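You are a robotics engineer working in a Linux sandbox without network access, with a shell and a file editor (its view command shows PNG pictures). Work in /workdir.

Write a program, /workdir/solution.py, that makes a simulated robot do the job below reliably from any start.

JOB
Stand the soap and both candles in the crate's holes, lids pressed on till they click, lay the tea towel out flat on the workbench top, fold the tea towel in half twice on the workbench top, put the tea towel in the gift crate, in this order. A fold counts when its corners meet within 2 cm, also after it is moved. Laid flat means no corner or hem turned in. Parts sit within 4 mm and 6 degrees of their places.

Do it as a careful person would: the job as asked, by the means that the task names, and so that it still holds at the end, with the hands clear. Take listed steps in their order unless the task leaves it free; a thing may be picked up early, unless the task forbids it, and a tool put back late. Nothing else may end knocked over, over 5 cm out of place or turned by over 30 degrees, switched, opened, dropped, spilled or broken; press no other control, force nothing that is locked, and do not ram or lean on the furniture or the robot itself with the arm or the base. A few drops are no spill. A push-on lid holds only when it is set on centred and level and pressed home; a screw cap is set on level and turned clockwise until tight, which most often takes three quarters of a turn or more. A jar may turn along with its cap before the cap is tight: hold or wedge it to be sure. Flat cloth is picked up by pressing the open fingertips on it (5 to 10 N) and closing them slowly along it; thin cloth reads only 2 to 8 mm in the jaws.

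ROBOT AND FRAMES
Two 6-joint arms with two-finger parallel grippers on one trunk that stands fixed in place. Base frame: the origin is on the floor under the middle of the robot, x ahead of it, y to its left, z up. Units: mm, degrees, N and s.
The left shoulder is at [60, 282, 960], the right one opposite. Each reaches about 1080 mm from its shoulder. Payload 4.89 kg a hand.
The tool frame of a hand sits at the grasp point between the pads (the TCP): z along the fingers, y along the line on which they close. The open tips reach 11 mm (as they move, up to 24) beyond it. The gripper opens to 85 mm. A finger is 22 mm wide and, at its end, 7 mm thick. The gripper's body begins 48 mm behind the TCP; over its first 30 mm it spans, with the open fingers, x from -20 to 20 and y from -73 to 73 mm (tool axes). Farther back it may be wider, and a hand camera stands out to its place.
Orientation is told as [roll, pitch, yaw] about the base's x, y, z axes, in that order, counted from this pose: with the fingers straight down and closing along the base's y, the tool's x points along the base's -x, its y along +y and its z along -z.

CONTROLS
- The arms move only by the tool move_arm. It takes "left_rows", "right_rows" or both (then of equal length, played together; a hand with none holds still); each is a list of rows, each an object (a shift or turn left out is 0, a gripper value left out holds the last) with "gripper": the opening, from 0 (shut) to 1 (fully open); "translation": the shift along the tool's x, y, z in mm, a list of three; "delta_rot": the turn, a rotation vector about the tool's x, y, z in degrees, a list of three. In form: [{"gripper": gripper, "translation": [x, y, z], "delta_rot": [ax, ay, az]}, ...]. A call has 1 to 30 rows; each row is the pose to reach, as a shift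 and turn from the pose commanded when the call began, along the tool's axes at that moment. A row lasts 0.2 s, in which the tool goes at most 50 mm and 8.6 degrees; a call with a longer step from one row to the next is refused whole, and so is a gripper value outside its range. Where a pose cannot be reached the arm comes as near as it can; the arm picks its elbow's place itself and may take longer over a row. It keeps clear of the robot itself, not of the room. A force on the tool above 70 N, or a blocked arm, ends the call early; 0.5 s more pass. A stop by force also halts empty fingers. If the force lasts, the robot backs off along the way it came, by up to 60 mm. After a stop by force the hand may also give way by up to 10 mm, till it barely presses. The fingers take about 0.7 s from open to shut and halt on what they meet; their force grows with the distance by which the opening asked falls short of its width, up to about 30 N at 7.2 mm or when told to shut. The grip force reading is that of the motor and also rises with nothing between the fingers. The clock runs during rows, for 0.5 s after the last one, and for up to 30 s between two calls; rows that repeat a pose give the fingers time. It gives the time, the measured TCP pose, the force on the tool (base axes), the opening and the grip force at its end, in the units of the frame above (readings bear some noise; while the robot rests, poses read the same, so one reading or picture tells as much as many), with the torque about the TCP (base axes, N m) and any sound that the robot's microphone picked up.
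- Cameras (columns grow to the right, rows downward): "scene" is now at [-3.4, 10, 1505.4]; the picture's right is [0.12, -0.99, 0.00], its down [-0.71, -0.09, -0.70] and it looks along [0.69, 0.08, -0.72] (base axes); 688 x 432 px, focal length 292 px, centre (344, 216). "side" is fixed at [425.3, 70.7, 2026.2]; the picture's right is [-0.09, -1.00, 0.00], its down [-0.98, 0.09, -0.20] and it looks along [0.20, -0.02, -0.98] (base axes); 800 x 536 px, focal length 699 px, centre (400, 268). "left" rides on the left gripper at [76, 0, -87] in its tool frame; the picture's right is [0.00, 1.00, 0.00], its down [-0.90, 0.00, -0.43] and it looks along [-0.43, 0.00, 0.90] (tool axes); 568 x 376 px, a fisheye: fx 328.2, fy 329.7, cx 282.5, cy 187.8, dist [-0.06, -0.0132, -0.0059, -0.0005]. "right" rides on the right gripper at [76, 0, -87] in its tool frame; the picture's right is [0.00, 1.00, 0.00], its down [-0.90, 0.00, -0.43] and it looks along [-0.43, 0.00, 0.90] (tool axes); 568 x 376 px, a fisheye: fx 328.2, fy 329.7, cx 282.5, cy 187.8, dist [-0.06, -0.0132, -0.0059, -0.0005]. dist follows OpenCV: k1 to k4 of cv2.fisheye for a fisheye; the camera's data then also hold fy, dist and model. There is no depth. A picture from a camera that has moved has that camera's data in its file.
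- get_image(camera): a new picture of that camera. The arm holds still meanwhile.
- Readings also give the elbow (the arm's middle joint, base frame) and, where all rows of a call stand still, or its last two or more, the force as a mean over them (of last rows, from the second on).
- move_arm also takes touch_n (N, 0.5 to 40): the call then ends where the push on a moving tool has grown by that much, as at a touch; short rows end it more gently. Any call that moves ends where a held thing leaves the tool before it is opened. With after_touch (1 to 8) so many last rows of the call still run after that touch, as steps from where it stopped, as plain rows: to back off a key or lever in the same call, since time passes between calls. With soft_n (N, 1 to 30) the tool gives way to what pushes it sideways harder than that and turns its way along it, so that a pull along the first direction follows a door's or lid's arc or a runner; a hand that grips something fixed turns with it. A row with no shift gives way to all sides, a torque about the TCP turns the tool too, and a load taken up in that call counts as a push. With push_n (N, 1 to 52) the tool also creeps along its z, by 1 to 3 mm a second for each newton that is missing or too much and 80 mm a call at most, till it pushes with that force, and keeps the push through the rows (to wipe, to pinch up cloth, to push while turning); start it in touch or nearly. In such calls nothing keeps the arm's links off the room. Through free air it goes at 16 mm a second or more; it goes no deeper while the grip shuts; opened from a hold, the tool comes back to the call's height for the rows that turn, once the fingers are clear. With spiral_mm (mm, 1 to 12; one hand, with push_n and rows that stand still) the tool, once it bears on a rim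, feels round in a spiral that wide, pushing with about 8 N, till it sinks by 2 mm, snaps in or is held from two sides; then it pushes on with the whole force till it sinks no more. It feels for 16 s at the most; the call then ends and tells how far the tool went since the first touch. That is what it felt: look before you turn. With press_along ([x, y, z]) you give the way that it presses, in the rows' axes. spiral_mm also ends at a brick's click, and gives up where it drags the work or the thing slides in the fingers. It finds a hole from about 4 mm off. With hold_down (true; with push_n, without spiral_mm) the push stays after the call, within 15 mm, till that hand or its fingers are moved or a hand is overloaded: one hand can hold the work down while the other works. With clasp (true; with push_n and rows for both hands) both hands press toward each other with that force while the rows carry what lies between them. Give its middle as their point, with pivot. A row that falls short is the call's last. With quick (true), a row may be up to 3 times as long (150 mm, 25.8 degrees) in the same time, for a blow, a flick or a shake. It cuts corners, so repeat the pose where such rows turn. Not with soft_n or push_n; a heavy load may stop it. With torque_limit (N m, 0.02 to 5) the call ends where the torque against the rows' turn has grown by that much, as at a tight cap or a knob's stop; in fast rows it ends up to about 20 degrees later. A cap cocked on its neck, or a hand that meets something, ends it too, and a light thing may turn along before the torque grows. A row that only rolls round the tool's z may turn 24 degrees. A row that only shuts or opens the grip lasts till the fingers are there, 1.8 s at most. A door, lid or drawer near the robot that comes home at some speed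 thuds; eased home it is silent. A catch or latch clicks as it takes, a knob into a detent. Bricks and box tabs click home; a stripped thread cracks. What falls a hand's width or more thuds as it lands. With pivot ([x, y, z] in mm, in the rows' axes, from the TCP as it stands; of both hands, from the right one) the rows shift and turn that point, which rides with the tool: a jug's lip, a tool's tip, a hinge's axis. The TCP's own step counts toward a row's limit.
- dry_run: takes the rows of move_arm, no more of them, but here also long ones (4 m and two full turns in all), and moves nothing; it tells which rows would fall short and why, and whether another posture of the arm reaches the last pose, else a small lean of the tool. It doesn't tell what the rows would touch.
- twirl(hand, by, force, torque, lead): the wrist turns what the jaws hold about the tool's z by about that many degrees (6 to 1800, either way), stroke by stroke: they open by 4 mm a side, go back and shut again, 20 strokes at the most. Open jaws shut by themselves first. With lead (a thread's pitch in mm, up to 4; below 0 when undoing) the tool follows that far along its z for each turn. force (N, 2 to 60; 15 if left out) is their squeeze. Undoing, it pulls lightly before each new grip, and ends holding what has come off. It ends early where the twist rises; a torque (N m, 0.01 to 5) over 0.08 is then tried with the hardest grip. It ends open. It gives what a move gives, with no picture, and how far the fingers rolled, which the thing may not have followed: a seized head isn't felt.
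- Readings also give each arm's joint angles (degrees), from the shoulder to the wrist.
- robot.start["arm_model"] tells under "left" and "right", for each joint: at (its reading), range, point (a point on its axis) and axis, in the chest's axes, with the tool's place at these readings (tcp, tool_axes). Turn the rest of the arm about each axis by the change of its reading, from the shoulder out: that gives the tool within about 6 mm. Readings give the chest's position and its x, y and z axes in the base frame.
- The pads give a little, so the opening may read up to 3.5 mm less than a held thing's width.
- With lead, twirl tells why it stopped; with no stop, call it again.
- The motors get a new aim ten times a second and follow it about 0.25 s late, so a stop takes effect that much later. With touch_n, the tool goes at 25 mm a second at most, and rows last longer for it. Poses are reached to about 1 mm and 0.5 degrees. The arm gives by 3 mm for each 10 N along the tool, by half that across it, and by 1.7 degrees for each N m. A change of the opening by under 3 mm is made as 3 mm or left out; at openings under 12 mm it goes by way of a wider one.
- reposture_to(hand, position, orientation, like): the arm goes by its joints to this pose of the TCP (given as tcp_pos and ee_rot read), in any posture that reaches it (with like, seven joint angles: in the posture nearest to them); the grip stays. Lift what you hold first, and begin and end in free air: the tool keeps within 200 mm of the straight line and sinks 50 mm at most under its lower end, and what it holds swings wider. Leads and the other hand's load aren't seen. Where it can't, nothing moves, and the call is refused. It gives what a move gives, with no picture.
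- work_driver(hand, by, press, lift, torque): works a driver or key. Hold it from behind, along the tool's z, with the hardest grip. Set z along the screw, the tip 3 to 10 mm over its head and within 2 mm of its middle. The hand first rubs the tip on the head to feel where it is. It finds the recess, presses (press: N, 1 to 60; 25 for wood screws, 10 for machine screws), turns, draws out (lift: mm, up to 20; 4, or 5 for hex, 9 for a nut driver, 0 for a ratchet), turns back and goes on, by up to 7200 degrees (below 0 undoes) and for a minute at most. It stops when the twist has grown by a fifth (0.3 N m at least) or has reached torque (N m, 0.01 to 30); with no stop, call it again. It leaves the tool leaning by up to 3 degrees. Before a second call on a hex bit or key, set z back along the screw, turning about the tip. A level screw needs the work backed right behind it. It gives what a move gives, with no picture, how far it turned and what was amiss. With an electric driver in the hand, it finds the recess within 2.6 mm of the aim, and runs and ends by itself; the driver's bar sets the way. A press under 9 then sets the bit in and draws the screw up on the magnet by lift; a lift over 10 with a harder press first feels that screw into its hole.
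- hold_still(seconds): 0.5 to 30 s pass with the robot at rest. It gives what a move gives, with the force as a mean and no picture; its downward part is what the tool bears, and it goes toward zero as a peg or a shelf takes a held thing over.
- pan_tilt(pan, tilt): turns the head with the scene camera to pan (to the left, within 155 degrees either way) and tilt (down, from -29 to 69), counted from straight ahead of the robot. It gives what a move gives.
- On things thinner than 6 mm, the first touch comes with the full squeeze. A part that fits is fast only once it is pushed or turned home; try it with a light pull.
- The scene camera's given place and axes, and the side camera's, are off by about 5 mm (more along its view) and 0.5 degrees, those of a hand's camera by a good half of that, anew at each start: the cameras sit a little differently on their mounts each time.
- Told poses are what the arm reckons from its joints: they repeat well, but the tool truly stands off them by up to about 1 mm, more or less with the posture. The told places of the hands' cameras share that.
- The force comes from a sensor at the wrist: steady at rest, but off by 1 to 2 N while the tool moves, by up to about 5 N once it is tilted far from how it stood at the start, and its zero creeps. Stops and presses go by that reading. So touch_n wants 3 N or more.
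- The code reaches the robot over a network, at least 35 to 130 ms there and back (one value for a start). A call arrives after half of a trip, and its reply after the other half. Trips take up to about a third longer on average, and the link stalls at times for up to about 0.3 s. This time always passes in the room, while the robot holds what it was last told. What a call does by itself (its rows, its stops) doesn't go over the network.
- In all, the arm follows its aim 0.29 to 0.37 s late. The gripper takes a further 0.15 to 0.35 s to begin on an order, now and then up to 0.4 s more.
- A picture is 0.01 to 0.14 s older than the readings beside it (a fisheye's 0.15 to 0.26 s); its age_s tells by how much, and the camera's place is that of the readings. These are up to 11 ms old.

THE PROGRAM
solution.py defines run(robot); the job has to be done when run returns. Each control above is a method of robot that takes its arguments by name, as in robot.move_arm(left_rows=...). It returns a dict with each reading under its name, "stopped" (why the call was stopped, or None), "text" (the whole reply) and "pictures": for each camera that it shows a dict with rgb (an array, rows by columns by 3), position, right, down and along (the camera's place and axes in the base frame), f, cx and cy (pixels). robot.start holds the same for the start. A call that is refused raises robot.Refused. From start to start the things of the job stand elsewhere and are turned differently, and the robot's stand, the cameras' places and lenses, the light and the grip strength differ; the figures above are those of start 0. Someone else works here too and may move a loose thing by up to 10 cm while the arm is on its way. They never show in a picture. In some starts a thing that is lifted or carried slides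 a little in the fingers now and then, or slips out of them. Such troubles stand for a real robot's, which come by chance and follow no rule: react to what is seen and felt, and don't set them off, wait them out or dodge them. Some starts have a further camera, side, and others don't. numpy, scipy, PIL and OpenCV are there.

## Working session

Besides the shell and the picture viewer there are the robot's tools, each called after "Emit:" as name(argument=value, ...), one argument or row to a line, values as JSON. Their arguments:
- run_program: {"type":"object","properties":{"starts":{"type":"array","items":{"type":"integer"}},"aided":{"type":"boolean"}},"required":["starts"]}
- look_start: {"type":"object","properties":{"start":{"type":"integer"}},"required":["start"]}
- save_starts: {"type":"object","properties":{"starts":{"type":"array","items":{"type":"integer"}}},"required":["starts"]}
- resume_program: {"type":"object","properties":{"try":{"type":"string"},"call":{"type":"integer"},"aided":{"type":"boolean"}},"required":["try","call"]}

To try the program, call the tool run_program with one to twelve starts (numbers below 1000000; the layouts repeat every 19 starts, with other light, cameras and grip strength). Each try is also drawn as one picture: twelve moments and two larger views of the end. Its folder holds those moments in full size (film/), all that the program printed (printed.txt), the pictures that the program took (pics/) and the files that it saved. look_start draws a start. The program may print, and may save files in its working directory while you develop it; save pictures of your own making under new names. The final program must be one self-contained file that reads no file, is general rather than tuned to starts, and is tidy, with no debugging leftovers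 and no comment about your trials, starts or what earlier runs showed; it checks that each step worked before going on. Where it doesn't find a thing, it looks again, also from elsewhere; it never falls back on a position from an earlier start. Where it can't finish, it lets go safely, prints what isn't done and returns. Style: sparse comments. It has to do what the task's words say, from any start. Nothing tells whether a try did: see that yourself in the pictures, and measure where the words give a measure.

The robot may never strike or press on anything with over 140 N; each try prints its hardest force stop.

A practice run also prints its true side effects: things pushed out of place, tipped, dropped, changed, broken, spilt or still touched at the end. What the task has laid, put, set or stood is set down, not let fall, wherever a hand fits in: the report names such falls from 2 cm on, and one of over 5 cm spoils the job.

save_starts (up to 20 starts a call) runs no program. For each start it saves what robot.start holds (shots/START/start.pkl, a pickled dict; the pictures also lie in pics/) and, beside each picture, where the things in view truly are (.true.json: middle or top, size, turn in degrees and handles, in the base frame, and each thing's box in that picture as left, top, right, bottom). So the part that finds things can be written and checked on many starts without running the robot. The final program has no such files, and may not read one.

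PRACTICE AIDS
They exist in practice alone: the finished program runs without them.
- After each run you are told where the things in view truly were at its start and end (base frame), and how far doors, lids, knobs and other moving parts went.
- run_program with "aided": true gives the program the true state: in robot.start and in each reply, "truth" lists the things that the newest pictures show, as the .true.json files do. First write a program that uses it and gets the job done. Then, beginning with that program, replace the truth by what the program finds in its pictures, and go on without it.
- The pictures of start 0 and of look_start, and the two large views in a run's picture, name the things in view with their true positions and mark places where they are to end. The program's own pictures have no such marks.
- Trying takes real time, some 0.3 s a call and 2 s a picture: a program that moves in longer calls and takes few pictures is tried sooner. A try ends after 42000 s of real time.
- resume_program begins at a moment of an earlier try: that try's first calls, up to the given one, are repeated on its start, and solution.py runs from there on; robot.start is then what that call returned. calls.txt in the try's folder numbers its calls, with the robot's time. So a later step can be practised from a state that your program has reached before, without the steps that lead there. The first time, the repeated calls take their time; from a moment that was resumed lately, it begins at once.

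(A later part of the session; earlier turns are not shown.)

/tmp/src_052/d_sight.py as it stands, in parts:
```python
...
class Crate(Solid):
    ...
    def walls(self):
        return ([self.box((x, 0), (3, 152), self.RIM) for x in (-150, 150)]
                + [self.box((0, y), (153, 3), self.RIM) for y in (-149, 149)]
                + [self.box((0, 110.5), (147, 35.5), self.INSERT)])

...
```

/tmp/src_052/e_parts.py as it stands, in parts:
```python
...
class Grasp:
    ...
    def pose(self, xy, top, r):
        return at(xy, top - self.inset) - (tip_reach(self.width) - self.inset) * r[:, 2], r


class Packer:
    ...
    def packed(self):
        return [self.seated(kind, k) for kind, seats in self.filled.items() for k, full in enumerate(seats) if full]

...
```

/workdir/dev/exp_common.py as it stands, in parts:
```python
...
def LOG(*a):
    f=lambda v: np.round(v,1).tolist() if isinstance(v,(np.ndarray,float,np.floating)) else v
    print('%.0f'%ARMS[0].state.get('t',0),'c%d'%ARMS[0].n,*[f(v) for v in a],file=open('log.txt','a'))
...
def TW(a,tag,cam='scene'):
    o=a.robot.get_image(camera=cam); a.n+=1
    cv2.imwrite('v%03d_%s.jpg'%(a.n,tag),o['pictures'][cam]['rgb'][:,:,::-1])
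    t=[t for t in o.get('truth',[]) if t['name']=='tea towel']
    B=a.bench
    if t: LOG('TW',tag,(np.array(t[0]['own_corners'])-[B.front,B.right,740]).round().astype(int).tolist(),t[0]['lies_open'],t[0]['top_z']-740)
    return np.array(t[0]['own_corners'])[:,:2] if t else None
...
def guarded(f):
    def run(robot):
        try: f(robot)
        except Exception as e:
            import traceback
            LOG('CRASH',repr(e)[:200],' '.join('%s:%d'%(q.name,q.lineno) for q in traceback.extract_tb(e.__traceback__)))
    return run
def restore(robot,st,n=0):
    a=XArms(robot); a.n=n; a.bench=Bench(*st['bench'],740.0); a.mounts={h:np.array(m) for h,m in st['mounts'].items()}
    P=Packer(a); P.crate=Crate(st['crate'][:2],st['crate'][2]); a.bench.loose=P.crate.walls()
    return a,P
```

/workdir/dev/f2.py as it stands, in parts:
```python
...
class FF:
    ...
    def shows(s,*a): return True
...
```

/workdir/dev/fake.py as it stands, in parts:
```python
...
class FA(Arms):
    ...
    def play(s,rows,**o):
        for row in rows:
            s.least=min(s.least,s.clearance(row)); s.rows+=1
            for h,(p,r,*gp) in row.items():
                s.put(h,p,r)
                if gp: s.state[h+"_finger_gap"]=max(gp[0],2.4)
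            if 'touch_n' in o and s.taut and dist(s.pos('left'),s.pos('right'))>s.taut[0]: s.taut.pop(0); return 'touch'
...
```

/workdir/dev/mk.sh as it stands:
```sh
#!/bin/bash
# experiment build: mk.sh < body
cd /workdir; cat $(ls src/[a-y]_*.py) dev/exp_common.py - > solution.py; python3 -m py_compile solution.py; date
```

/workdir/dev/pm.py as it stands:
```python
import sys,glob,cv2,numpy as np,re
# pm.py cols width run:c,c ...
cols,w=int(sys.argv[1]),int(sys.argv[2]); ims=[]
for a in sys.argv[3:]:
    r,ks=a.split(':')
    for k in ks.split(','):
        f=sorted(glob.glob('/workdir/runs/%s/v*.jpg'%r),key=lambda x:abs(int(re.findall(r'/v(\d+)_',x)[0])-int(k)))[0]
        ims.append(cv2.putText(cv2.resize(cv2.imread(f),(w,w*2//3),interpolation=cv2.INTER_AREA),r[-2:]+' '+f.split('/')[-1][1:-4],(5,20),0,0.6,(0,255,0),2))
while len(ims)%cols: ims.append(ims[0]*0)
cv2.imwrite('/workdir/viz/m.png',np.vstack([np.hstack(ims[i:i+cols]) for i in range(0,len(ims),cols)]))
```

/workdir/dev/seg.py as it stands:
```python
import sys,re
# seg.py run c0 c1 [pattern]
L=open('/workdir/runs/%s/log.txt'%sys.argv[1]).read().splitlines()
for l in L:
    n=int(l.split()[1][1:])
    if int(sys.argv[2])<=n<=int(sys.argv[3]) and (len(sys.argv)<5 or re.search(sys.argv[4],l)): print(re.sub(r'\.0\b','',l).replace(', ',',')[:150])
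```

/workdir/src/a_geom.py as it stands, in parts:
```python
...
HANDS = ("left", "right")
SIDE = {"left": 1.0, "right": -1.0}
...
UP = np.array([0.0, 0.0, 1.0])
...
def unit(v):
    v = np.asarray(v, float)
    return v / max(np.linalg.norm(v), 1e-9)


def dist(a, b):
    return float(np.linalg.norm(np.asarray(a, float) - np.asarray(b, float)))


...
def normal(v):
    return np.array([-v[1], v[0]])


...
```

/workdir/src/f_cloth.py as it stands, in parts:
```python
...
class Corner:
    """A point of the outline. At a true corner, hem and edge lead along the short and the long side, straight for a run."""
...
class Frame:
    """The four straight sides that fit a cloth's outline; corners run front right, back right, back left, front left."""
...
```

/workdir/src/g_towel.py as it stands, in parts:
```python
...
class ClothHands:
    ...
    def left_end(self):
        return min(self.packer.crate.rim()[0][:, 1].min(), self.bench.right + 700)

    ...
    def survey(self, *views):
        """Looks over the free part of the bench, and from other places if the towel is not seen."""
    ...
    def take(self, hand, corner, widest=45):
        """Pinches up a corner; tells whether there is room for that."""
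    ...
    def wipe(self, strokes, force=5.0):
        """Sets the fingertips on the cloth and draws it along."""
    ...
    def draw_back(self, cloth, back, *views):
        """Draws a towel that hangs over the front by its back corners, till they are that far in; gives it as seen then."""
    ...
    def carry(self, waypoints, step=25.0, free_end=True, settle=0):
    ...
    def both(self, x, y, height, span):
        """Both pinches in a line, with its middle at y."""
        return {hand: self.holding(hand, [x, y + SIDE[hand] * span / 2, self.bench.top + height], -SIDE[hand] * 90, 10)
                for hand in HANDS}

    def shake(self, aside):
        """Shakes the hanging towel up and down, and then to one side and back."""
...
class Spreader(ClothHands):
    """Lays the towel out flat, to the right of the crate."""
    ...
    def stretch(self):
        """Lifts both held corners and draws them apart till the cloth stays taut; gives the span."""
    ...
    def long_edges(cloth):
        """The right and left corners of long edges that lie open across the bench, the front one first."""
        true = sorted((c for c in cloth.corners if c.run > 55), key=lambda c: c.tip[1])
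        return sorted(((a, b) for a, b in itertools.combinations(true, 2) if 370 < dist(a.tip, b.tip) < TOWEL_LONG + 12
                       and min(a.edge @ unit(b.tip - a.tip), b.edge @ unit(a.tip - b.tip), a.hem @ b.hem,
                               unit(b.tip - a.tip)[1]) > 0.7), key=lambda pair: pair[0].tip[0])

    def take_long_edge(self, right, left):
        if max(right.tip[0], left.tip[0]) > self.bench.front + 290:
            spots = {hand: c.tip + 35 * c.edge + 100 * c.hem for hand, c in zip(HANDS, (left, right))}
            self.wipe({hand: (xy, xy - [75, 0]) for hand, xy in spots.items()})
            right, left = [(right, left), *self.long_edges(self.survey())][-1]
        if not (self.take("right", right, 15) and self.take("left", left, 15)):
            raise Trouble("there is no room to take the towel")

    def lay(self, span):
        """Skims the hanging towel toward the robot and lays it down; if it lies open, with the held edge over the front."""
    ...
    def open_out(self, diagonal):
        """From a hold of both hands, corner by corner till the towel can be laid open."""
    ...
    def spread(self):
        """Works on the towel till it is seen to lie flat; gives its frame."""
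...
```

```bash
cd /workdir; cat > /tmp/body1.py <<'EOF'
ST={'bench': (418.5, -426.5), 'crate': [617.0, 367.5, 90.2], 'mounts': {'left': [0.2, 3.54, -1.74, 0.14, 0.14, 0.08], 'right': [-0.46, 1.19, 2.84, 0.05, 0.24, 0.04]}}
TIME_LIMIT=560
def main(robot):
    a,P=restore(robot,ST,191)
    for k in P.filled: P.filled[k]=[True]*len(P.filled[k])
    a.bench.loose=P.crate.walls()+P.packed()
    S=Spreader(a,P); B=a.bench
    S.spread()
run=guarded(main)
EOF
bash dev/mk.sh < /tmp/body1.py
```

```text
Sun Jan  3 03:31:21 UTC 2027
```

Emit:
resume_program(
  try="055_start33",
  call=191,
  aided=true,
)

```text
start 33: the program ran to its end; ended at 606 s after 82 calls; force stops 0; side effects: none; picture: runs/057_start33/film.png
truly, at the start (base frame, mm): green potted candle middle [626.0, 171.0, 770.0], turned 86.0 degrees; green potted candle middle [638.0, 354.0, 770.0], turned 86.0 degrees; purple soap bar middle [659.0, 261.0, 770.0], turned 94.0 degrees; wooden candle lid middle [724.0, 186.0, 756.0], turned 86.0 degrees; wooden candle lid middle [734.0, 326.0, 756.0], turned 86.0 degrees; tea towel middle [684.0, -299.0, 765.0], its own corners [[678.0, -331.0, 741.0], [769.0, -223.0, 741.0], [653.0, -237.0, 763.0], [548.0, -383.0, 741.0]], 18% lying open; workbench top top [648.0, 160.0, 740.0], turned -90.0 degrees; gift crate top [679.0, 259.0, 746.0], turned 86.0 degrees; candle pyramid leaflet middle [851.0, 380.0, 991.0], turned -90.0 degrees; ribbon rack leaflet middle [851.0, -60.0, 991.0], turned -90.0 degrees; gift crate middle [644.0, 262.0, 756.0], turned 86.0 degrees; yellow baby t-shirt middle [678.0, 650.0, 763.0], its own corners (two of the hem, then the upper outer ends) [[734.0, 601.0, 775.0], [582.0, 600.0, 742.0], [664.0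, 746.0, 741.0], [753.0, 618.0, 767.0]], the middle of its top edge [745.0, 605.0, 742.0], 25% lying open
truly, at the end (base frame, mm): green potted candle middle [507.0, 270.0, 770.0], turned 90.0 degrees; green potted candle middle [507.0, 464.0, 770.0], turned 105.0 degrees; purple soap bar middle [506.0, 366.0, 770.0], turned 90.0 degrees; wooden candle lid middle [507.0, 270.0, 797.0], turned 90.0 degrees; wooden candle lid middle [507.0, 464.0, 797.0], turned 86.0 degrees; tea towel middle [505.0, -79.0, 732.0], its own corners [[655.0, -320.0, 741.0], [620.0, 122.0, 741.0], [403.0, 153.0, 670.0], [398.0, -305.0, 661.0]], 81% lying open; workbench top top [648.0, 160.0, 740.0], turned -90.0 degrees; gift crate top [652.0, 366.0, 746.0], turned 90.0 degrees; gift crate middle [617.0, 366.0, 756.0], turned 90.0 degrees
```

```bash
cd /workdir; python3 dev/seg.py 057_start33 185 335
```

```text
422 c195 TW survey [[338,90,1],[298,534,1],[12,562,3],[14,92,1]] 1 10
422 c195 frame [14.9,91.3] [325.4,480.8,327.3,475.8] skew 0.2 stray 20.1 blunt 28.4
426 c197 take right [16.7,92.1] True False [1.1,2]
438 c200 pinched right 42 0 30 2.9
442 c202 take left [12.7,566.7] True True [0.9,-2.5]
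454 c205 pinched left 42 0 0 2.9
465 c209 span 462.1 True [[-0,-2,-1],[1,2,-0]] [2.9,2.4]
471 c212 span 462.6 True [[0,-3,-1],[0,3,-0]] [2.9,2.4]
481 c216 TW before [[364,108,15],[340,568,27],[352,584,277],[350,108,270]] 0.1 303
490 c220 TW midlay [[230,100,1],[202,544,1],[-40,582,-11],[-42,114,-18]] 0.9 17
490 c220 open 361 [2,11]
501 c226 TW survey [[228,102,1],[198,544,1],[-10,578,-78],[-18,116,-84]] 0.8 10
501 c226 draw back [[187.5,552.3],[288.7,556.3]] [[207.8,125.3],[311,121.3]]
513 c230 wiped [[-0.4,-1,1.7],[-0.1,-1,3.6]] [[-2,-1,6],[-1,2,4]]
521 c235 TW survey [[332,102,1],[292,546,1],[10,580,3],[6,110,1]] 1 11
521 c235 draw back [[286.8,553.1],[290.9,557.1]] [[311.2,123.9],[317.2,119.9]]
530 c239 wiped [[0.4,-1.5,1.9],[0.3,-1.4,2.8]] [[-1,-2,4],[-2,3,4]]
538 c244 TW survey [[338,104,1],[296,548,1],[14,578,3],[14,108,1]] 1 10
538 c244 frame [14,106.8] [326.7,481.9,327.1,477.1] skew 2.7 stray 20.8 blunt 28.4
542 c246 take right [14.7,108.7] True False [1.2,1.9]
549 c249 pinched right 42 0 20 2.4
553 c251 take left [12.5,583] True True [0.8,-3.5]
554 c253 take left [13.4,579.5] True True [-0.9,0.2]
566 c256 pinched left 42 0 0 2.9
578 c260 span 458.4 True [[0,-3,-1],[0,3,-0]] [2.9,2.4]
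584 c263 span 458 True [[0,-3,-0],[0,3,0]] [2.9,2.4]
593 c267 TW before [[356,110,12],[342,570,29],[350,584,277],[350,108,272]] 0.1 304
602 c271 TW midlay [[242,106,1],[204,550,1],[-42,584,-10],[-48,114,-14]] 0.9 18
602 c271 open 356 [11,16]
606 c273 TROUBLE the towel could not be laid flat
606 c273 CRASH Trouble('the towel could not be laid flat') run:2408 main:2424 spread:2028
```

```bash
cd /workdir; cat > dev/ears.py <<'EOF'
import sys,re,glob,ast,numpy as np
for d in sorted(sum((glob.glob('/workdir/runs/%s_start*'%r) for r in sys.argv[1:]),[])):
    L=open(d+'/log.txt').read().splitlines(); b=None
    for l in L:
        m=re.search(r'c(\d+) TW (before|midlay) (\[\[.*\]\])',l)
        if not m: continue
        c=np.array(ast.literal_eval(m[3]))
        if m[2]=='before': b=c; n=m[1]
        elif b is not None:
            low=sorted(np.argsort(b[:,2])[:2],key=lambda i:b[i,1])
            if b[low,2].max()>60: continue
            print(d[-11:],'c'+n,' '.join('%s k%d hang dx%4d z%3d'%(s,i,b[i,0]-345,b[i,2]) for s,i in zip('RL',low)),'laid',round(float(np.linalg.norm(c[low[0]]-c[low[1]]))),c[low,0])
EOF
python3 dev/ears.py 055
```

```text
055_start21 c224 R k3 hang dx  11 z 17 L k2 hang dx  19 z 23 laid 474 [242 236]
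055_start21 c486 R k2 hang dx  19 z 13 L k3 hang dx   7 z 15 laid 472 [220 234]
055_start21 c518 R k1 hang dx -13 z  1 L k0 hang dx  -5 z 17 laid 470 [232 228]
055_start22 c170 R k0 hang dx -11 z 18 L k1 hang dx  15 z 22 laid 470 [234 242]
055_start22 c316 R k2 hang dx  -3 z 28 L k3 hang dx  11 z 18 laid 476 [236 242]
055_start25 c168 R k2 hang dx  -3 z 27 L k3 hang dx -10 z 32 laid 475 [242 205]
055_start25 c407 R k0 hang dx   8 z 14 L k1 hang dx  -1 z 13 laid 472 [218 237]
055_start29 c140 R k3 hang dx  11 z 25 L k2 hang dx  25 z 18 laid 467 [234 240]
055_start29 c191 R k3 hang dx  15 z 15 L k2 hang dx  27 z 21 laid 474 [238 242]
055_start29 c419 R k0 hang dx -11 z 21 L k1 hang dx -13 z 39 laid 434 [232 206]
055_start29 c468 R k0 hang dx   9 z 21 L k1 hang dx  -5 z 39 laid 439 [240 208]
055_start29 c508 R k0 hang dx   7 z 20 L k1 hang dx  -7 z 40 laid 439 [240 208]
055_start31 c225 R k1 hang dx  -1 z 13 L k0 hang dx  19 z 15 laid 472 [230 234]
055_start31 c496 R k2 hang dx   5 z 42 L k3 hang dx   5 z 19 laid 471 [206 234]
055_start32 c172 R k0 hang dx  -4 z 16 L k1 hang dx   9 z 18 laid 470 [234 240]
055_start33 c163 R k0 hang dx  33 z 30 L k1 hang dx  -9 z 25 laid 443 [226 202]
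055_start33 c212 R k0 hang dx  27 z 15 L k1 hang dx -11 z 42 laid 445 [232 202]
055_start33 c254 R k0 hang dx  15 z 15 L k1 hang dx -11 z 38 laid 444 [242 202]
055_start33 c296 R k0 hang dx   7 z 13 L k1 hang dx -13 z 40 laid 444 [242 202]
055_start34 c167 R k0 hang dx -32 z 28 L k1 hang dx  18 z 19 laid 471 [226 241]
055_start34 c297 R k0 hang dx -12 z 24 L k1 hang dx  11 z 19 laid 474 [239 240]
055_start35 c167 R k2 hang dx  19 z 23 L k3 hang dx  14 z 16 laid 470 [239 239]
055_start35 c249 R k2 hang dx  22 z 13 L k3 hang dx  12 z 11 laid 474 [241 242]
055_start36 c243 R k2 hang dx   1 z 25 L k3 hang dx  15 z 32 laid 441 [239 216]
055_start36 c314 R k0 hang dx  41 z 41 L k1 hang dx   2 z 11 laid 439 [176 230]
055_start36 c379 R k2 hang dx   9 z 30 L k3 hang dx -19 z 44 laid 435 [237 190]
055_start36 c428 R k2 hang dx  31 z 17 L k3 hang dx  -1 z 41 laid 441 [238 206]
055_start36 c468 R k2 hang dx  28 z 17 L k3 hang dx  -5 z 41 laid 441 [238 206]
055_start36 c508 R k2 hang dx  22 z 19 L k3 hang dx  -4 z 43 laid 440 [237 206]
055_start37 c163 R k3 hang dx  11 z 20 L k2 hang dx  -3 z 11 laid 470 [240 238]
055_start38 c166 R k0 hang dx  26 z 29 L k1 hang dx  10 z 20 laid 471 [232 242]
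```

```bash
cd /workdir; cat > /tmp/body1.py <<'EOF'
ST={'bench': (418.5, -426.5), 'crate': [617.0, 367.5, 90.2], 'mounts': {'left': [0.2, 3.54, -1.74, 0.14, 0.14, 0.08], 'right': [-0.46, 1.19, 2.84, 0.05, 0.24, 0.04]}}
TIME_LIMIT=560
def back(cl):
    c=Frame(cl).corners
    e=unit(c[2]-c[1]); h=normal(e)
    return Corner(c[1],unit(e+h),h,e,120),Corner(c[2],unit(h-e),h,-e,120)
def main(robot):
    a,P=restore(robot,ST,191)
    for k in P.filled: P.filled[k]=[True]*len(P.filled[k])
    a.bench.loose=P.crate.walls()+P.packed()
    S=Spreader(a,P); B=a.bench
    right,left=back(S.survey())
    spots = {hand: c.tip + 35 * c.edge + 100 * c.hem for hand, c in zip(HANDS, (left, right))}
    S.wipe({hand: (xy, xy - [75, 0]) for hand, xy in spots.items()})
    right,left=back(S.survey())
    S.take('right',right,15); S.take('left',left,15)
    S.open_out(False)
    cl=S.draw_back(S.survey(),342); LOG(Frame(cl).shows(0))
run=guarded(main)
EOF
bash dev/mk.sh < /tmp/body1.py
```

```text
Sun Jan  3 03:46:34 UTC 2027
```

Emit:
resume_program(
  try="055_start33",
  call=191,
  aided=true,
)

```text
start 33: the program ran to its end; ended at 520 s after 45 calls; force stops 0; side effects: none; picture: runs/058_start33/film.png
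truly, at the start (base frame, mm): green potted candle middle [626.0, 171.0, 770.0], turned 86.0 degrees; green potted candle middle [638.0, 354.0, 770.0], turned 86.0 degrees; purple soap bar middle [659.0, 261.0, 770.0], turned 94.0 degrees; wooden candle lid middle [724.0, 186.0, 756.0], turned 86.0 degrees; wooden candle lid middle [734.0, 326.0, 756.0], turned 86.0 degrees; tea towel middle [684.0, -299.0, 765.0], its own corners [[678.0, -331.0, 741.0], [769.0, -223.0, 741.0], [653.0, -237.0, 763.0], [548.0, -383.0, 741.0]], 18% lying open; workbench top top [648.0, 160.0, 740.0], turned -90.0 degrees; gift crate top [679.0, 259.0, 746.0], turned 86.0 degrees; candle pyramid leaflet middle [851.0, 380.0, 991.0], turned -90.0 degrees; ribbon rack leaflet middle [851.0, -60.0, 991.0], turned -90.0 degrees; gift crate middle [644.0, 262.0, 756.0], turned 86.0 degrees; yellow baby t-shirt middle [678.0, 650.0, 763.0], its own corners (two of the hem, then the upper outer ends) [[734.0, 601.0, 775.0], [582.0, 600.0, 742.0], [664.0, 746.0, 741.0], [753.0, 618.0, 767.0]], the middle of its top edge [745.0, 605.0, 742.0], 25% lying open
truly, at the end (base frame, mm): green potted candle middle [507.0, 270.0, 770.0], turned 90.0 degrees; green potted candle middle [507.0, 464.0, 770.0], turned 105.0 degrees; purple soap bar middle [506.0, 366.0, 770.0], turned 90.0 degrees; wooden candle lid middle [507.0, 270.0, 797.0], turned 90.0 degrees; wooden candle lid middle [507.0, 464.0, 797.0], turned 86.0 degrees; tea towel middle [530.0, -70.0, 742.0], its own corners [[514.0, -319.0, 742.0], [507.0, 119.0, 742.0], [638.0, 176.0, 741.0], [667.0, -297.0, 741.0]], 67% lying open; workbench top top [648.0, 160.0, 740.0], turned -90.0 degrees; gift crate top [652.0, 366.0,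 746.0], turned 90.0 degrees; ribbon rack leaflet middle [851.0, -60.0, 991.0], turned -90.0 degrees; gift crate middle [617.0, 366.0, 756.0], turned 90.0 degrees
```

```bash
cd /workdir; python3 dev/seg.py 058_start33 185 335; python3 dev/pm.py 3 640 058_start33:205,226,230,236,245,260
```

```text
422 c195 TW survey [[338,90,1],[298,534,1],[12,562,3],[14,92,1]] 1 10
433 c199 wiped [[0.4,-0.3,1],[0.4,-3.3,3.1]] [[1,0,7],[0,1,8]]
441 c204 TW survey [[264,88,1],[224,532,1],[0,560,2],[10,90,1]] 0.8 27
445 c206 take right [269.9,89.1] True False [-4.3,3.1]
451 c209 pinched right 42 0 30 3.2
455 c211 take left [268.1,570.5] True False [-24.6,-14.5]
467 c214 pinched left 42 0 0 6.7
479 c218 span 477.2 True [[0,-3,-1],[-0,3,-0]] [2.4,1.9]
485 c221 span 477.7 True [[0,-3,-1],[1,4,0]] [2.4,1.9]
496 c225 TW before [[358,100,277],[358,548,279],[356,604,19],[350,132,1]] 0.1 319
505 c229 TW midlay [[-34,102,-16],[-30,550,-15],[220,602,1],[248,130,1]] 0.9 17
505 c229 open 382 [-38,19]
520 c236 TW survey [[96,108,2],[88,546,2],[220,602,1],[248,130,1]] 0.7 18
520 c236 frame [18.6,111.4] [235.1,476.4,202.1,483] skew 22.9 stray 11 blunt 6.7
520 c236 False
```

View /workdir/viz/m.png

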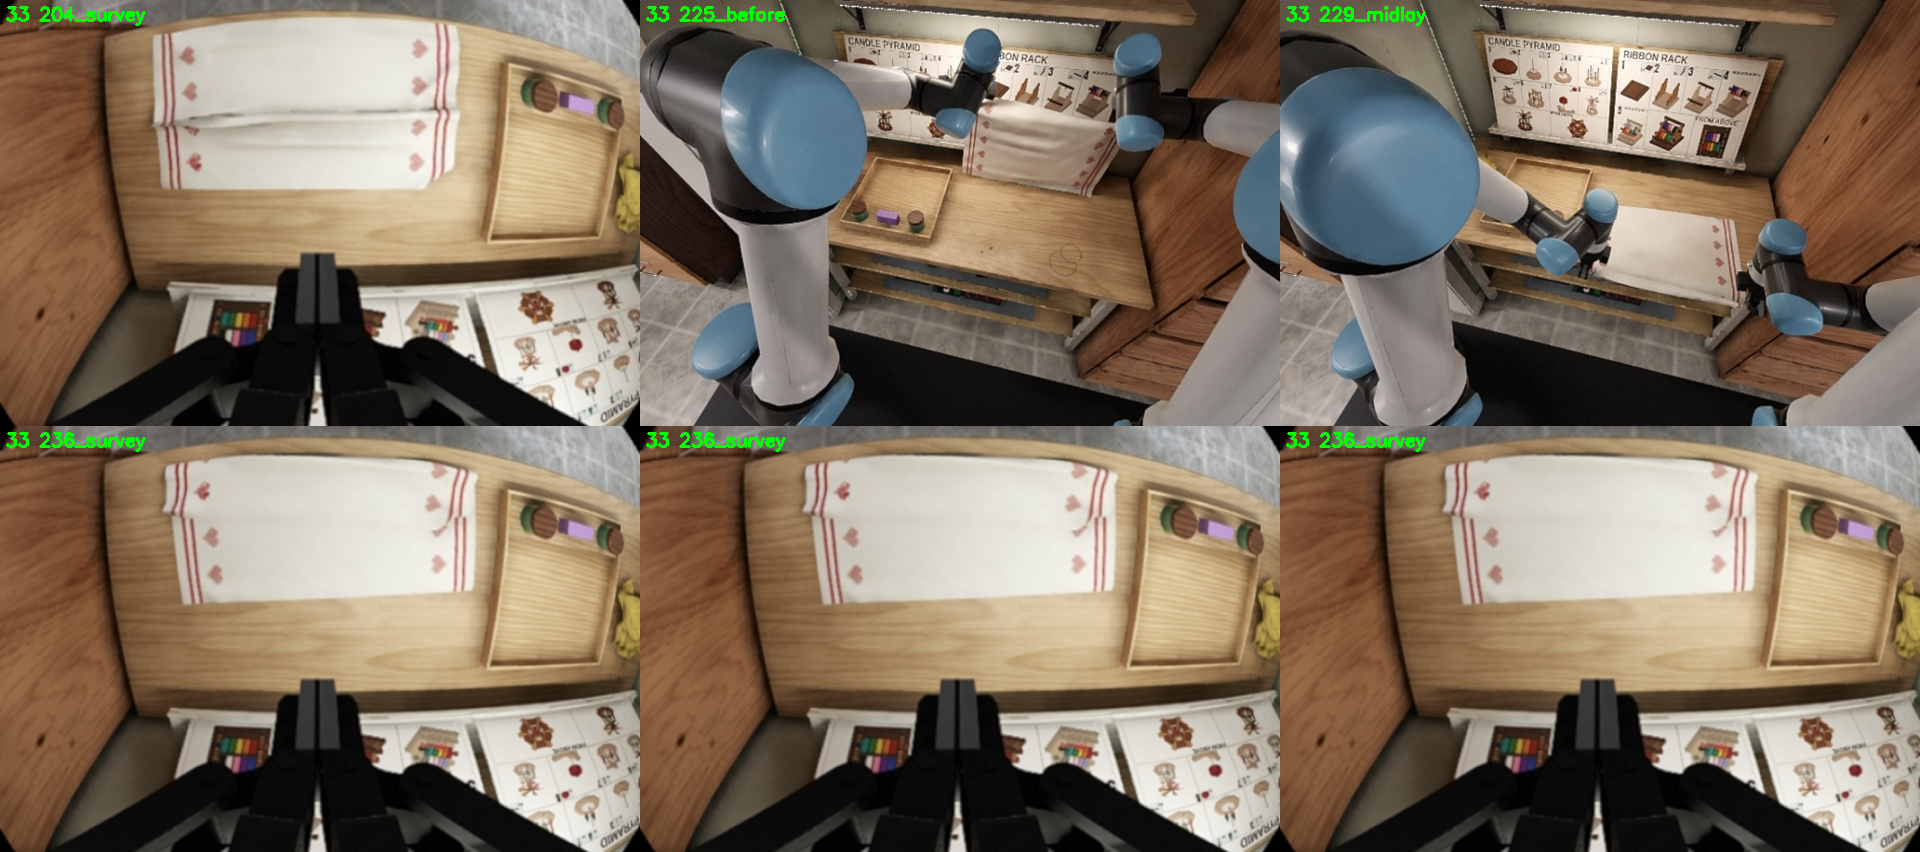

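```bash
cd /workdir; cat > /tmp/body1.py <<'EOF'
ST={'bench': (418.5, -426.5), 'crate': [617.0, 367.5, 90.2], 'mounts': {'left': [0.2, 3.54, -1.74, 0.14, 0.14, 0.08], 'right': [-0.46, 1.19, 2.84, 0.05, 0.24, 0.04]}}
def main(robot):
    a,P=restore(robot,ST,191)
    for k in P.filled: P.filled[k]=[True]*len(P.filled[k])
    a.bench.loose=P.crate.walls()+P.packed()
    S=Spreader(a,P); B=a.bench
    cl=S.survey()
    S.take_long_edge(*S.long_edges(cl)[0])
    span=S.stretch(); TW(a,'stretched')
    y=S.left_end()-300
    def draw(*pts,step=18): S.carry([S.both(B.front+x,y,z,span-9) for x,z in pts],step,settle=6)
    draw((120,380)); TW(a,'high')
    draw((60,330),(80,280),(200,170),(260,130)); TW(a,'backskim')
    draw((200,380),(120,380)); TW(a,'high')
    draw((-50,380),(-50,200)); TW(a,'infront')
    draw((150,130),(280,90)); TW(a,'over')
    draw((200,380),(120,380)); TW(a,'high')
    poses={h:a.pose(h) for h in S.held}
    a.play([{h:(p+np.array(v,float),r) for h,(p,r) in poses.items()} for v in [(70,0,0),(-70,0,0)]*5+[(0,0,0)]*8],quick=True); TW(a,'wag')
    a.play([{h:(p+np.array(v,float),r) for h,(p,r) in poses.items()} for v in [(70,0,0),(70,0,0),(-70,0,0),(-70,0,0)]*3+[(0,0,0)]*8],quick=True); TW(a,'wag')
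    S.lay(span)
run=guarded(main)
EOF
bash dev/mk.sh < /tmp/body1.py
```

```text
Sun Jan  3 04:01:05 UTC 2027
```

Emit:
resume_program(
  try="055_start33",
  call=191,
  aided=true,
)

```text
start 33: the program ran to its end; ended at 538 s after 51 calls; force stops 0; side effects: none; picture: runs/059_start33/film.png
truly, at the start (base frame, mm): green potted candle middle [626.0, 171.0, 770.0], turned 86.0 degrees; green potted candle middle [638.0, 354.0, 770.0], turned 86.0 degrees; purple soap bar middle [659.0, 261.0, 770.0], turned 94.0 degrees; wooden candle lid middle [724.0, 186.0, 756.0], turned 86.0 degrees; wooden candle lid middle [734.0, 326.0, 756.0], turned 86.0 degrees; tea towel middle [684.0, -299.0, 765.0], its own corners [[678.0, -331.0, 741.0], [769.0, -223.0, 741.0], [653.0, -237.0, 763.0], [548.0, -383.0, 741.0]], 18% lying open; workbench top top [648.0, 160.0, 740.0], turned -90.0 degrees; gift crate top [679.0, 259.0, 746.0], turned 86.0 degrees; candle pyramid leaflet middle [851.0, 380.0, 991.0], turned -90.0 degrees; ribbon rack leaflet middle [851.0, -60.0, 991.0], turned -90.0 degrees; gift crate middle [644.0, 262.0, 756.0], turned 86.0 degrees; yellow baby t-shirt middle [678.0, 650.0, 763.0], its own corners (two of the hem, then the upper outer ends) [[734.0, 601.0, 775.0], [582.0, 600.0, 742.0], [664.0, 746.0, 741.0], [753.0, 618.0, 767.0]], the middle of its top edge [745.0, 605.0, 742.0], 25% lying open
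truly, at the end (base frame, mm): green potted candle middle [507.0, 270.0, 770.0], turned 90.0 degrees; green potted candle middle [507.0, 464.0, 770.0], turned 105.0 degrees; purple soap bar middle [506.0, 366.0, 770.0], turned 90.0 degrees; wooden candle lid middle [507.0, 270.0, 797.0], turned 90.0 degrees; wooden candle lid middle [507.0, 464.0, 797.0], turned 86.0 degrees; tea towel middle [501.0, -82.0, 729.0], its own corners [[646.0, -323.0, 741.0], [617.0, 118.0, 741.0], [405.0, 153.0, 662.0], [403.0, -311.0, 656.0]], 78% lying open; workbench top top [648.0, 160.0, 740.0], turned -90.0 degrees; gift crate top [652.0, 366.0, 746.0], turned 90.0 degrees; gift crate middle [617.0, 366.0, 756.0], turned 90.0 degrees
```

```bash
cd /workdir; python3 dev/seg.py 059_start33 210 335; cd runs/059_start33; python3 - <<'EOF'
import glob,cv2,numpy as np
fs=sorted(glob.glob('v*.jpg'))[2:11]
ims=[cv2.putText(cv2.resize(cv2.imread(f)[60:400,150:660],(640,426),interpolation=cv2.INTER_CUBIC),f,(5,20),0,0.6,(0,255,0),2) for f in fs]
while len(ims)%3: ims.append(ims[0]*0)
cv2.imwrite('/workdir/viz/m.png',np.vstack([np.hstack(ims[i:i+3]) for i in range(0,len(ims),3)]))
EOF
```

```text
461 c211 span 458.8 True [[0,-3,-1],[0,3,0]] [2.9,2.4]
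467 c214 span 458.7 True [[-0,-3,-1],[0,3,-0]] [2.9,2.4]
472 c217 TW stretched [[164,194,69],[144,652,80],[164,666,335],[164,202,327]] 0.1 364
475 c219 TW high [[124,110,96],[100,570,110],[114,586,365],[114,110,357]] 0.1 394
482 c221 TW backskim [[82,110,7],[94,570,28],[254,586,116],[254,110,107]] 0.6 146
489 c223 TW high [[118,110,98],[96,570,112],[116,586,365],[116,112,358]] 0.1 395
495 c225 TW infront [[-54,110,-82],[-72,570,-68],[-56,586,186],[-54,116,176]] 0.1 215
502 c227 TW over [[44,108,6],[66,564,31],[276,584,75],[274,110,67]] 0.8 105
509 c230 TW high [[124,110,97],[98,572,111],[114,586,366],[114,110,358]] 0.1 395
514 c232 TW wag [[118,110,97],[106,570,106],[114,586,366],[116,112,357]] 0.1 395
518 c234 TW wag [[144,112,99],[136,572,106],[114,586,367],[116,110,358]] 0.2 396
524 c236 TW before [[362,110,15],[344,574,22],[350,584,277],[352,112,270]] 0.1 304
534 c240 TW midlay [[230,102,1],[202,544,1],[-40,584,-11],[-46,116,-17]] 0.9 18
534 c240 open 356 [2,11]
```

View /workdir/viz/m.png

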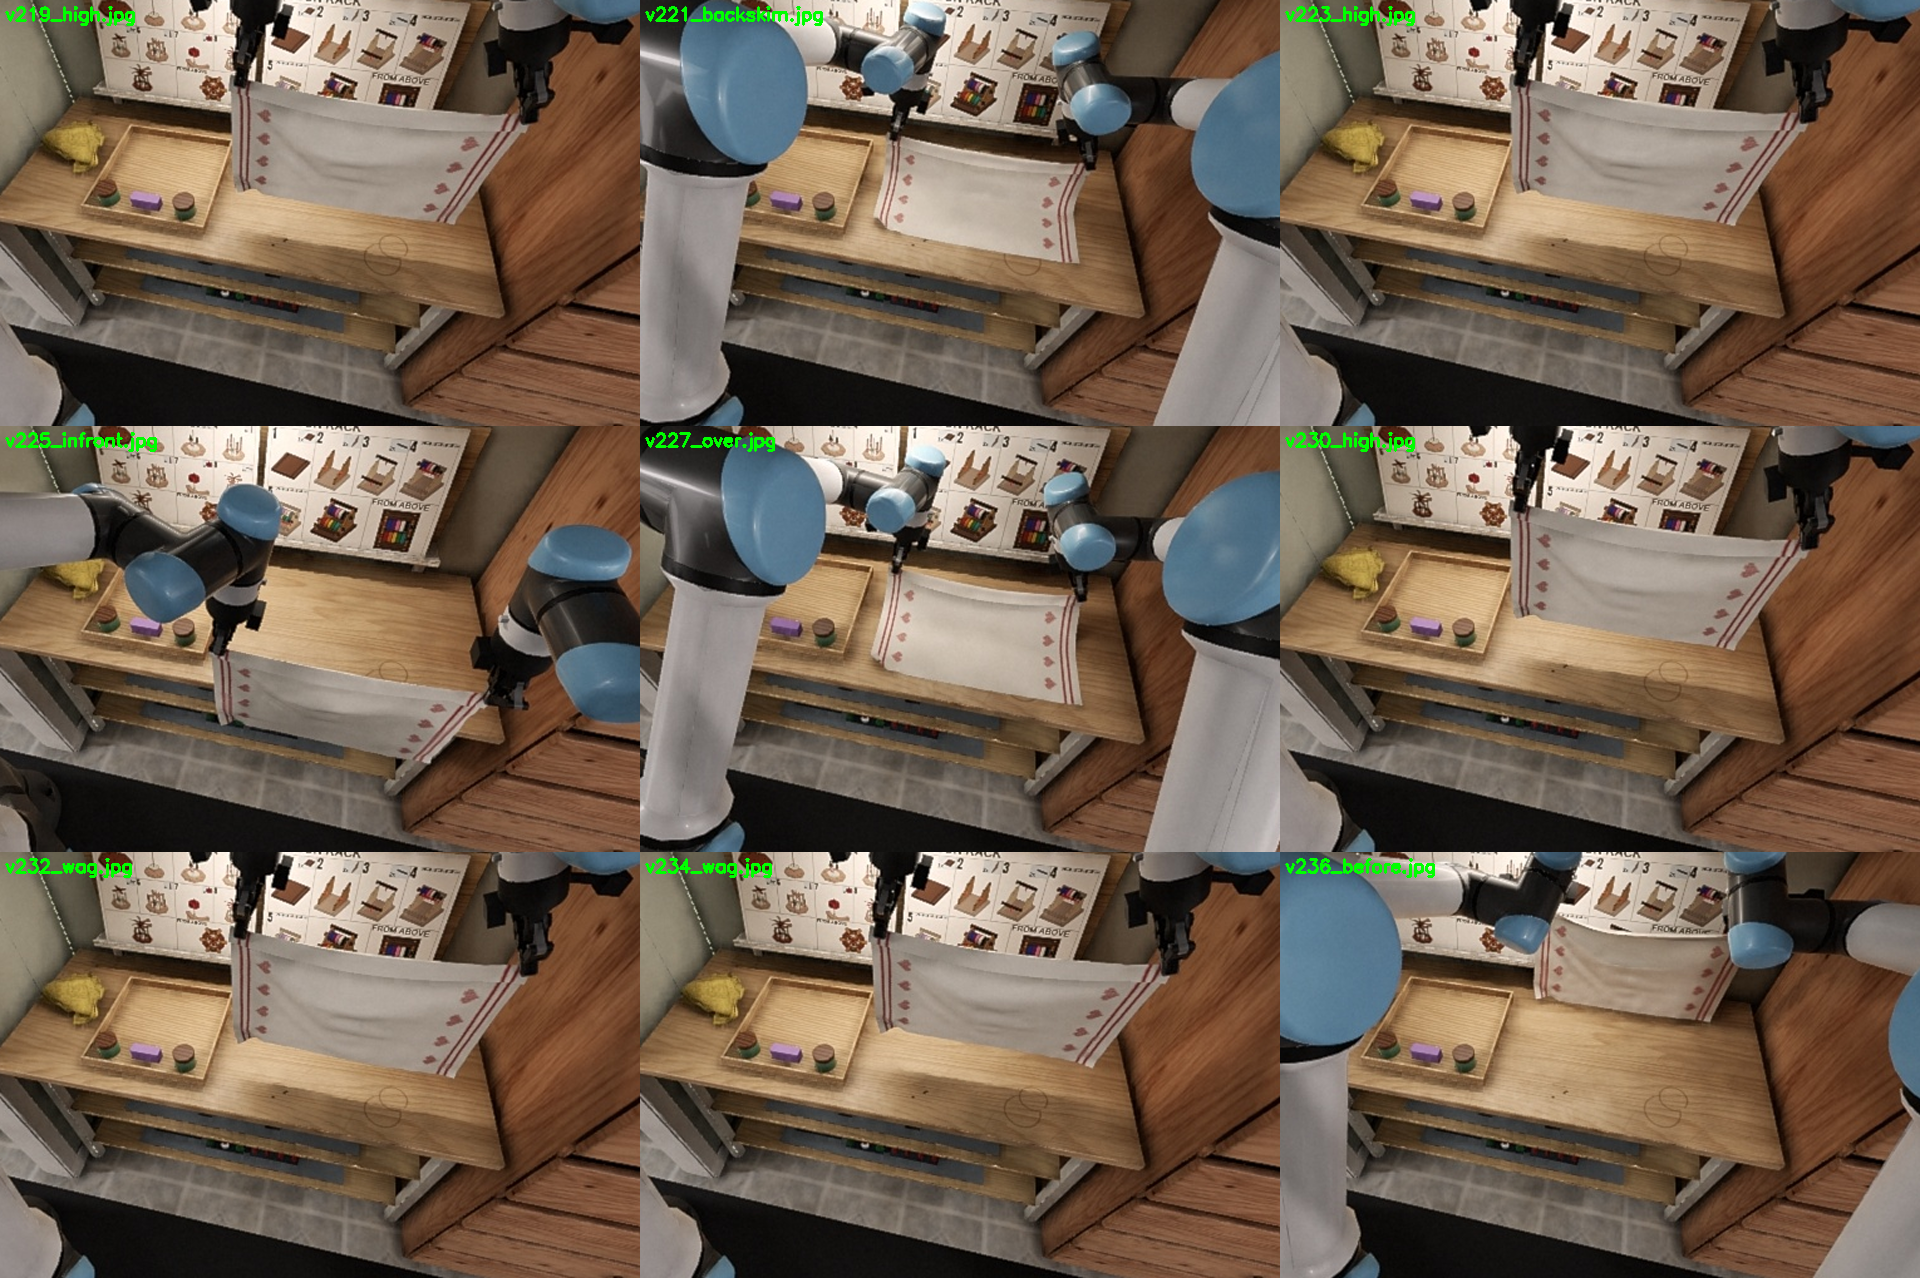

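```bash
cd /workdir; cat > /tmp/body1.py <<'EOF'
ST={'bench': (418.5, -426.5), 'crate': [617.0, 367.5, 90.2], 'mounts': {'left': [0.2, 3.54, -1.74, 0.14, 0.14, 0.08], 'right': [-0.46, 1.19, 2.84, 0.05, 0.24, 0.04]}}
def main(robot):
    a,P=restore(robot,ST,191)
    for k in P.filled: P.filled[k]=[True]*len(P.filled[k])
    a.bench.loose=P.crate.walls()+P.packed()
    S=Spreader(a,P); B=a.bench
    cl=S.survey()
    S.take_long_edge(*S.long_edges(cl)[0])
    span=S.stretch()
    y=S.left_end()-300
    def way(x,z,dy=0,roll=0,slack=9):
        w=S.both(B.front+x,y+dy,z,span-slack)
        return {h:(p+SIDE[h]*roll/2*UP,r) for h,(p,r) in w.items()}
    def draw(*pts,step=18): S.carry([way(*p) for p in pts],step,settle=4)
    def quick(*vs):
        poses={h:a.pose(h) for h in S.held}
        a.play([{h:(p+np.array((v[0],0,v[1]),float),r) for h,(p,r) in poses.items()} for v in list(vs)+[vs[-1]]*3],quick=True)
    def reset():
        draw((170,360),step=30); S.shake((-115,0))
    def res(tag):
        c=TW(a,tag); LOG(tag,'hem',dist(c[0],c[1]))
        return dist(c[0],c[1])>460
    draw((345,335,0,60),(345,320,0,60)); TW(a,'before'); draw((195,240,0,60),(90,130)); res('roll'); reset()
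    draw((345,335,0,0,60),(345,310,0,0,60)); TW(a,'before'); draw((195,235,0,0,60),(90,130)); res('slack'); reset()
    draw((345,325,50),(345,293,50)); draw((220,250,-50),(90,130)); res('aside'); reset()
    draw((345,325),(345,305)); quick((-130,-60),(-240,-150)); res('quick'); reset()
    draw((345,340)); quick((-140,0),(-250,-90),(-290,-200)); res('quick2'); reset()
    draw((345,340)); quick((-140,0),(-140,0),(-140,0),(-140,0),(-10,0),(-10,0),(-130,-80),(-240,-180)); res('swing'); reset()
run=guarded(main)
EOF
bash dev/mk.sh < /tmp/body1.py
```

```text
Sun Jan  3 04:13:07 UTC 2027
```

Emit:
resume_program(
  try="055_start33",
  call=191,
  aided=true,
)

```text
start 33: the program ran to its end; ended at 564 s after 57 calls; force stops 0; side effects: gift towel is still touched; picture: runs/060_start33/film.png
truly, at the start (base frame, mm): green potted candle middle [626.0, 171.0, 770.0], turned 86.0 degrees; green potted candle middle [638.0, 354.0, 770.0], turned 86.0 degrees; purple soap bar middle [659.0, 261.0, 770.0], turned 94.0 degrees; wooden candle lid middle [724.0, 186.0, 756.0], turned 86.0 degrees; wooden candle lid middle [734.0, 326.0, 756.0], turned 86.0 degrees; tea towel middle [684.0, -299.0, 765.0], its own corners [[678.0, -331.0, 741.0], [769.0, -223.0, 741.0], [653.0, -237.0, 763.0], [548.0, -383.0, 741.0]], 18% lying open; workbench top top [648.0, 160.0, 740.0], turned -90.0 degrees; gift crate top [679.0, 259.0, 746.0], turned 86.0 degrees; candle pyramid leaflet middle [851.0, 380.0, 991.0], turned -90.0 degrees; ribbon rack leaflet middle [851.0, -60.0, 991.0], turned -90.0 degrees; gift crate middle [644.0, 262.0, 756.0], turned 86.0 degrees; yellow baby t-shirt middle [678.0, 650.0, 763.0], its own corners (two of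 the hem, then the upper outer ends) [[734.0, 601.0, 775.0], [582.0, 600.0, 742.0], [664.0, 746.0, 741.0], [753.0, 618.0, 767.0]], the middle of its top edge [745.0, 605.0, 742.0], 25% lying open
truly, at the end (base frame, mm): green potted candle middle [507.0, 270.0, 770.0], turned 90.0 degrees; green potted candle middle [507.0, 464.0, 770.0], turned 105.0 degrees; purple soap bar middle [506.0, 366.0, 770.0], turned 90.0 degrees; wooden candle lid middle [507.0, 270.0, 797.0], turned 90.0 degrees; wooden candle lid middle [507.0, 464.0, 797.0], turned 86.0 degrees; tea towel middle [592.0, -80.0, 968.0], its own corners [[587.0, -316.0, 817.0], [576.0, 143.0, 833.0], [580.0, 156.0, 1086.0], [582.0, -315.0, 1077.0]], 10% lying open; workbench top top [648.0, 160.0, 740.0], turned -90.0 degrees; gift crate top [652.0, 366.0, 746.0], turned 90.0 degrees; ribbon rack leaflet middle [851.0, -60.0, 991.0], turned -90.0 degrees; candle pyramid leaflet middle [851.0, 380.0, 991.0], turned -90.0 degrees; gift crate middle [617.0, 366.0, 756.0], turned 90.0 degrees
```

```bash
cd /workdir; python3 dev/seg.py 060_start33 210 335; cat > dev/strip.py <<'EOF'
import glob,cv2,numpy as np,sys
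fs=sorted(glob.glob('/workdir/runs/%s/v*.jpg'%sys.argv[1]))[int(sys.argv[2]):int(sys.argv[3])]
ims=[cv2.putText(cv2.resize(cv2.imread(f)[60:400,150:660],(480,320),interpolation=cv2.INTER_CUBIC),f.split('/')[-1],(5,20),0,0.6,(0,255,0),2) for f in fs]
while len(ims)%4: ims.append(ims[0]*0)
cv2.imwrite('/workdir/viz/m.png',np.vstack([np.hstack(ims[i:i+4]) for i in range(0,len(ims),4)]))
EOF
python3 dev/strip.py 060_start33 1 9
```

```text
456 c211 span 458.2 True [[0,-3,-0],[0,3,-1]] [2.4,2.4]
462 c214 span 458.2 True [[-0,-2,-1],[-0,3,-0]] [2.4,2.4]
473 c218 TW before [[358,152,13],[334,602,95],[356,584,347],[356,114,267]] 0.1 367
478 c220 TW roll [[318,140,1],[200,578,1],[84,584,114],[84,110,107]] 0.6 143
478 c220 roll hem 452.7
490 c224 TW before [[374,114,36],[338,566,48],[348,562,301],[348,140,286]] 0.2 325
496 c226 TW slack [[304,106,1],[274,556,1],[82,584,117],[84,112,106]] 0.7 143
496 c226 slack hem 450.9
515 c231 TW aside [[266,92,1],[264,532,1],[82,582,116],[82,112,108]] 0.7 143
515 c231 aside hem 440
529 c236 TW quick [[246,108,1],[234,562,1],[110,584,140],[114,112,134]] 0.5 166
529 c236 quick hem 454.2
542 c241 TW quick2 [[222,114,1],[182,548,1],[66,584,133],[64,112,118]] 0.6 155
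542 c241 quick2 hem 436.9
557 c246 TW swing [[248,114,1],[220,564,1],[114,586,151],[116,110,136]] 0.5 175
557 c246 swing hem 451.8
```

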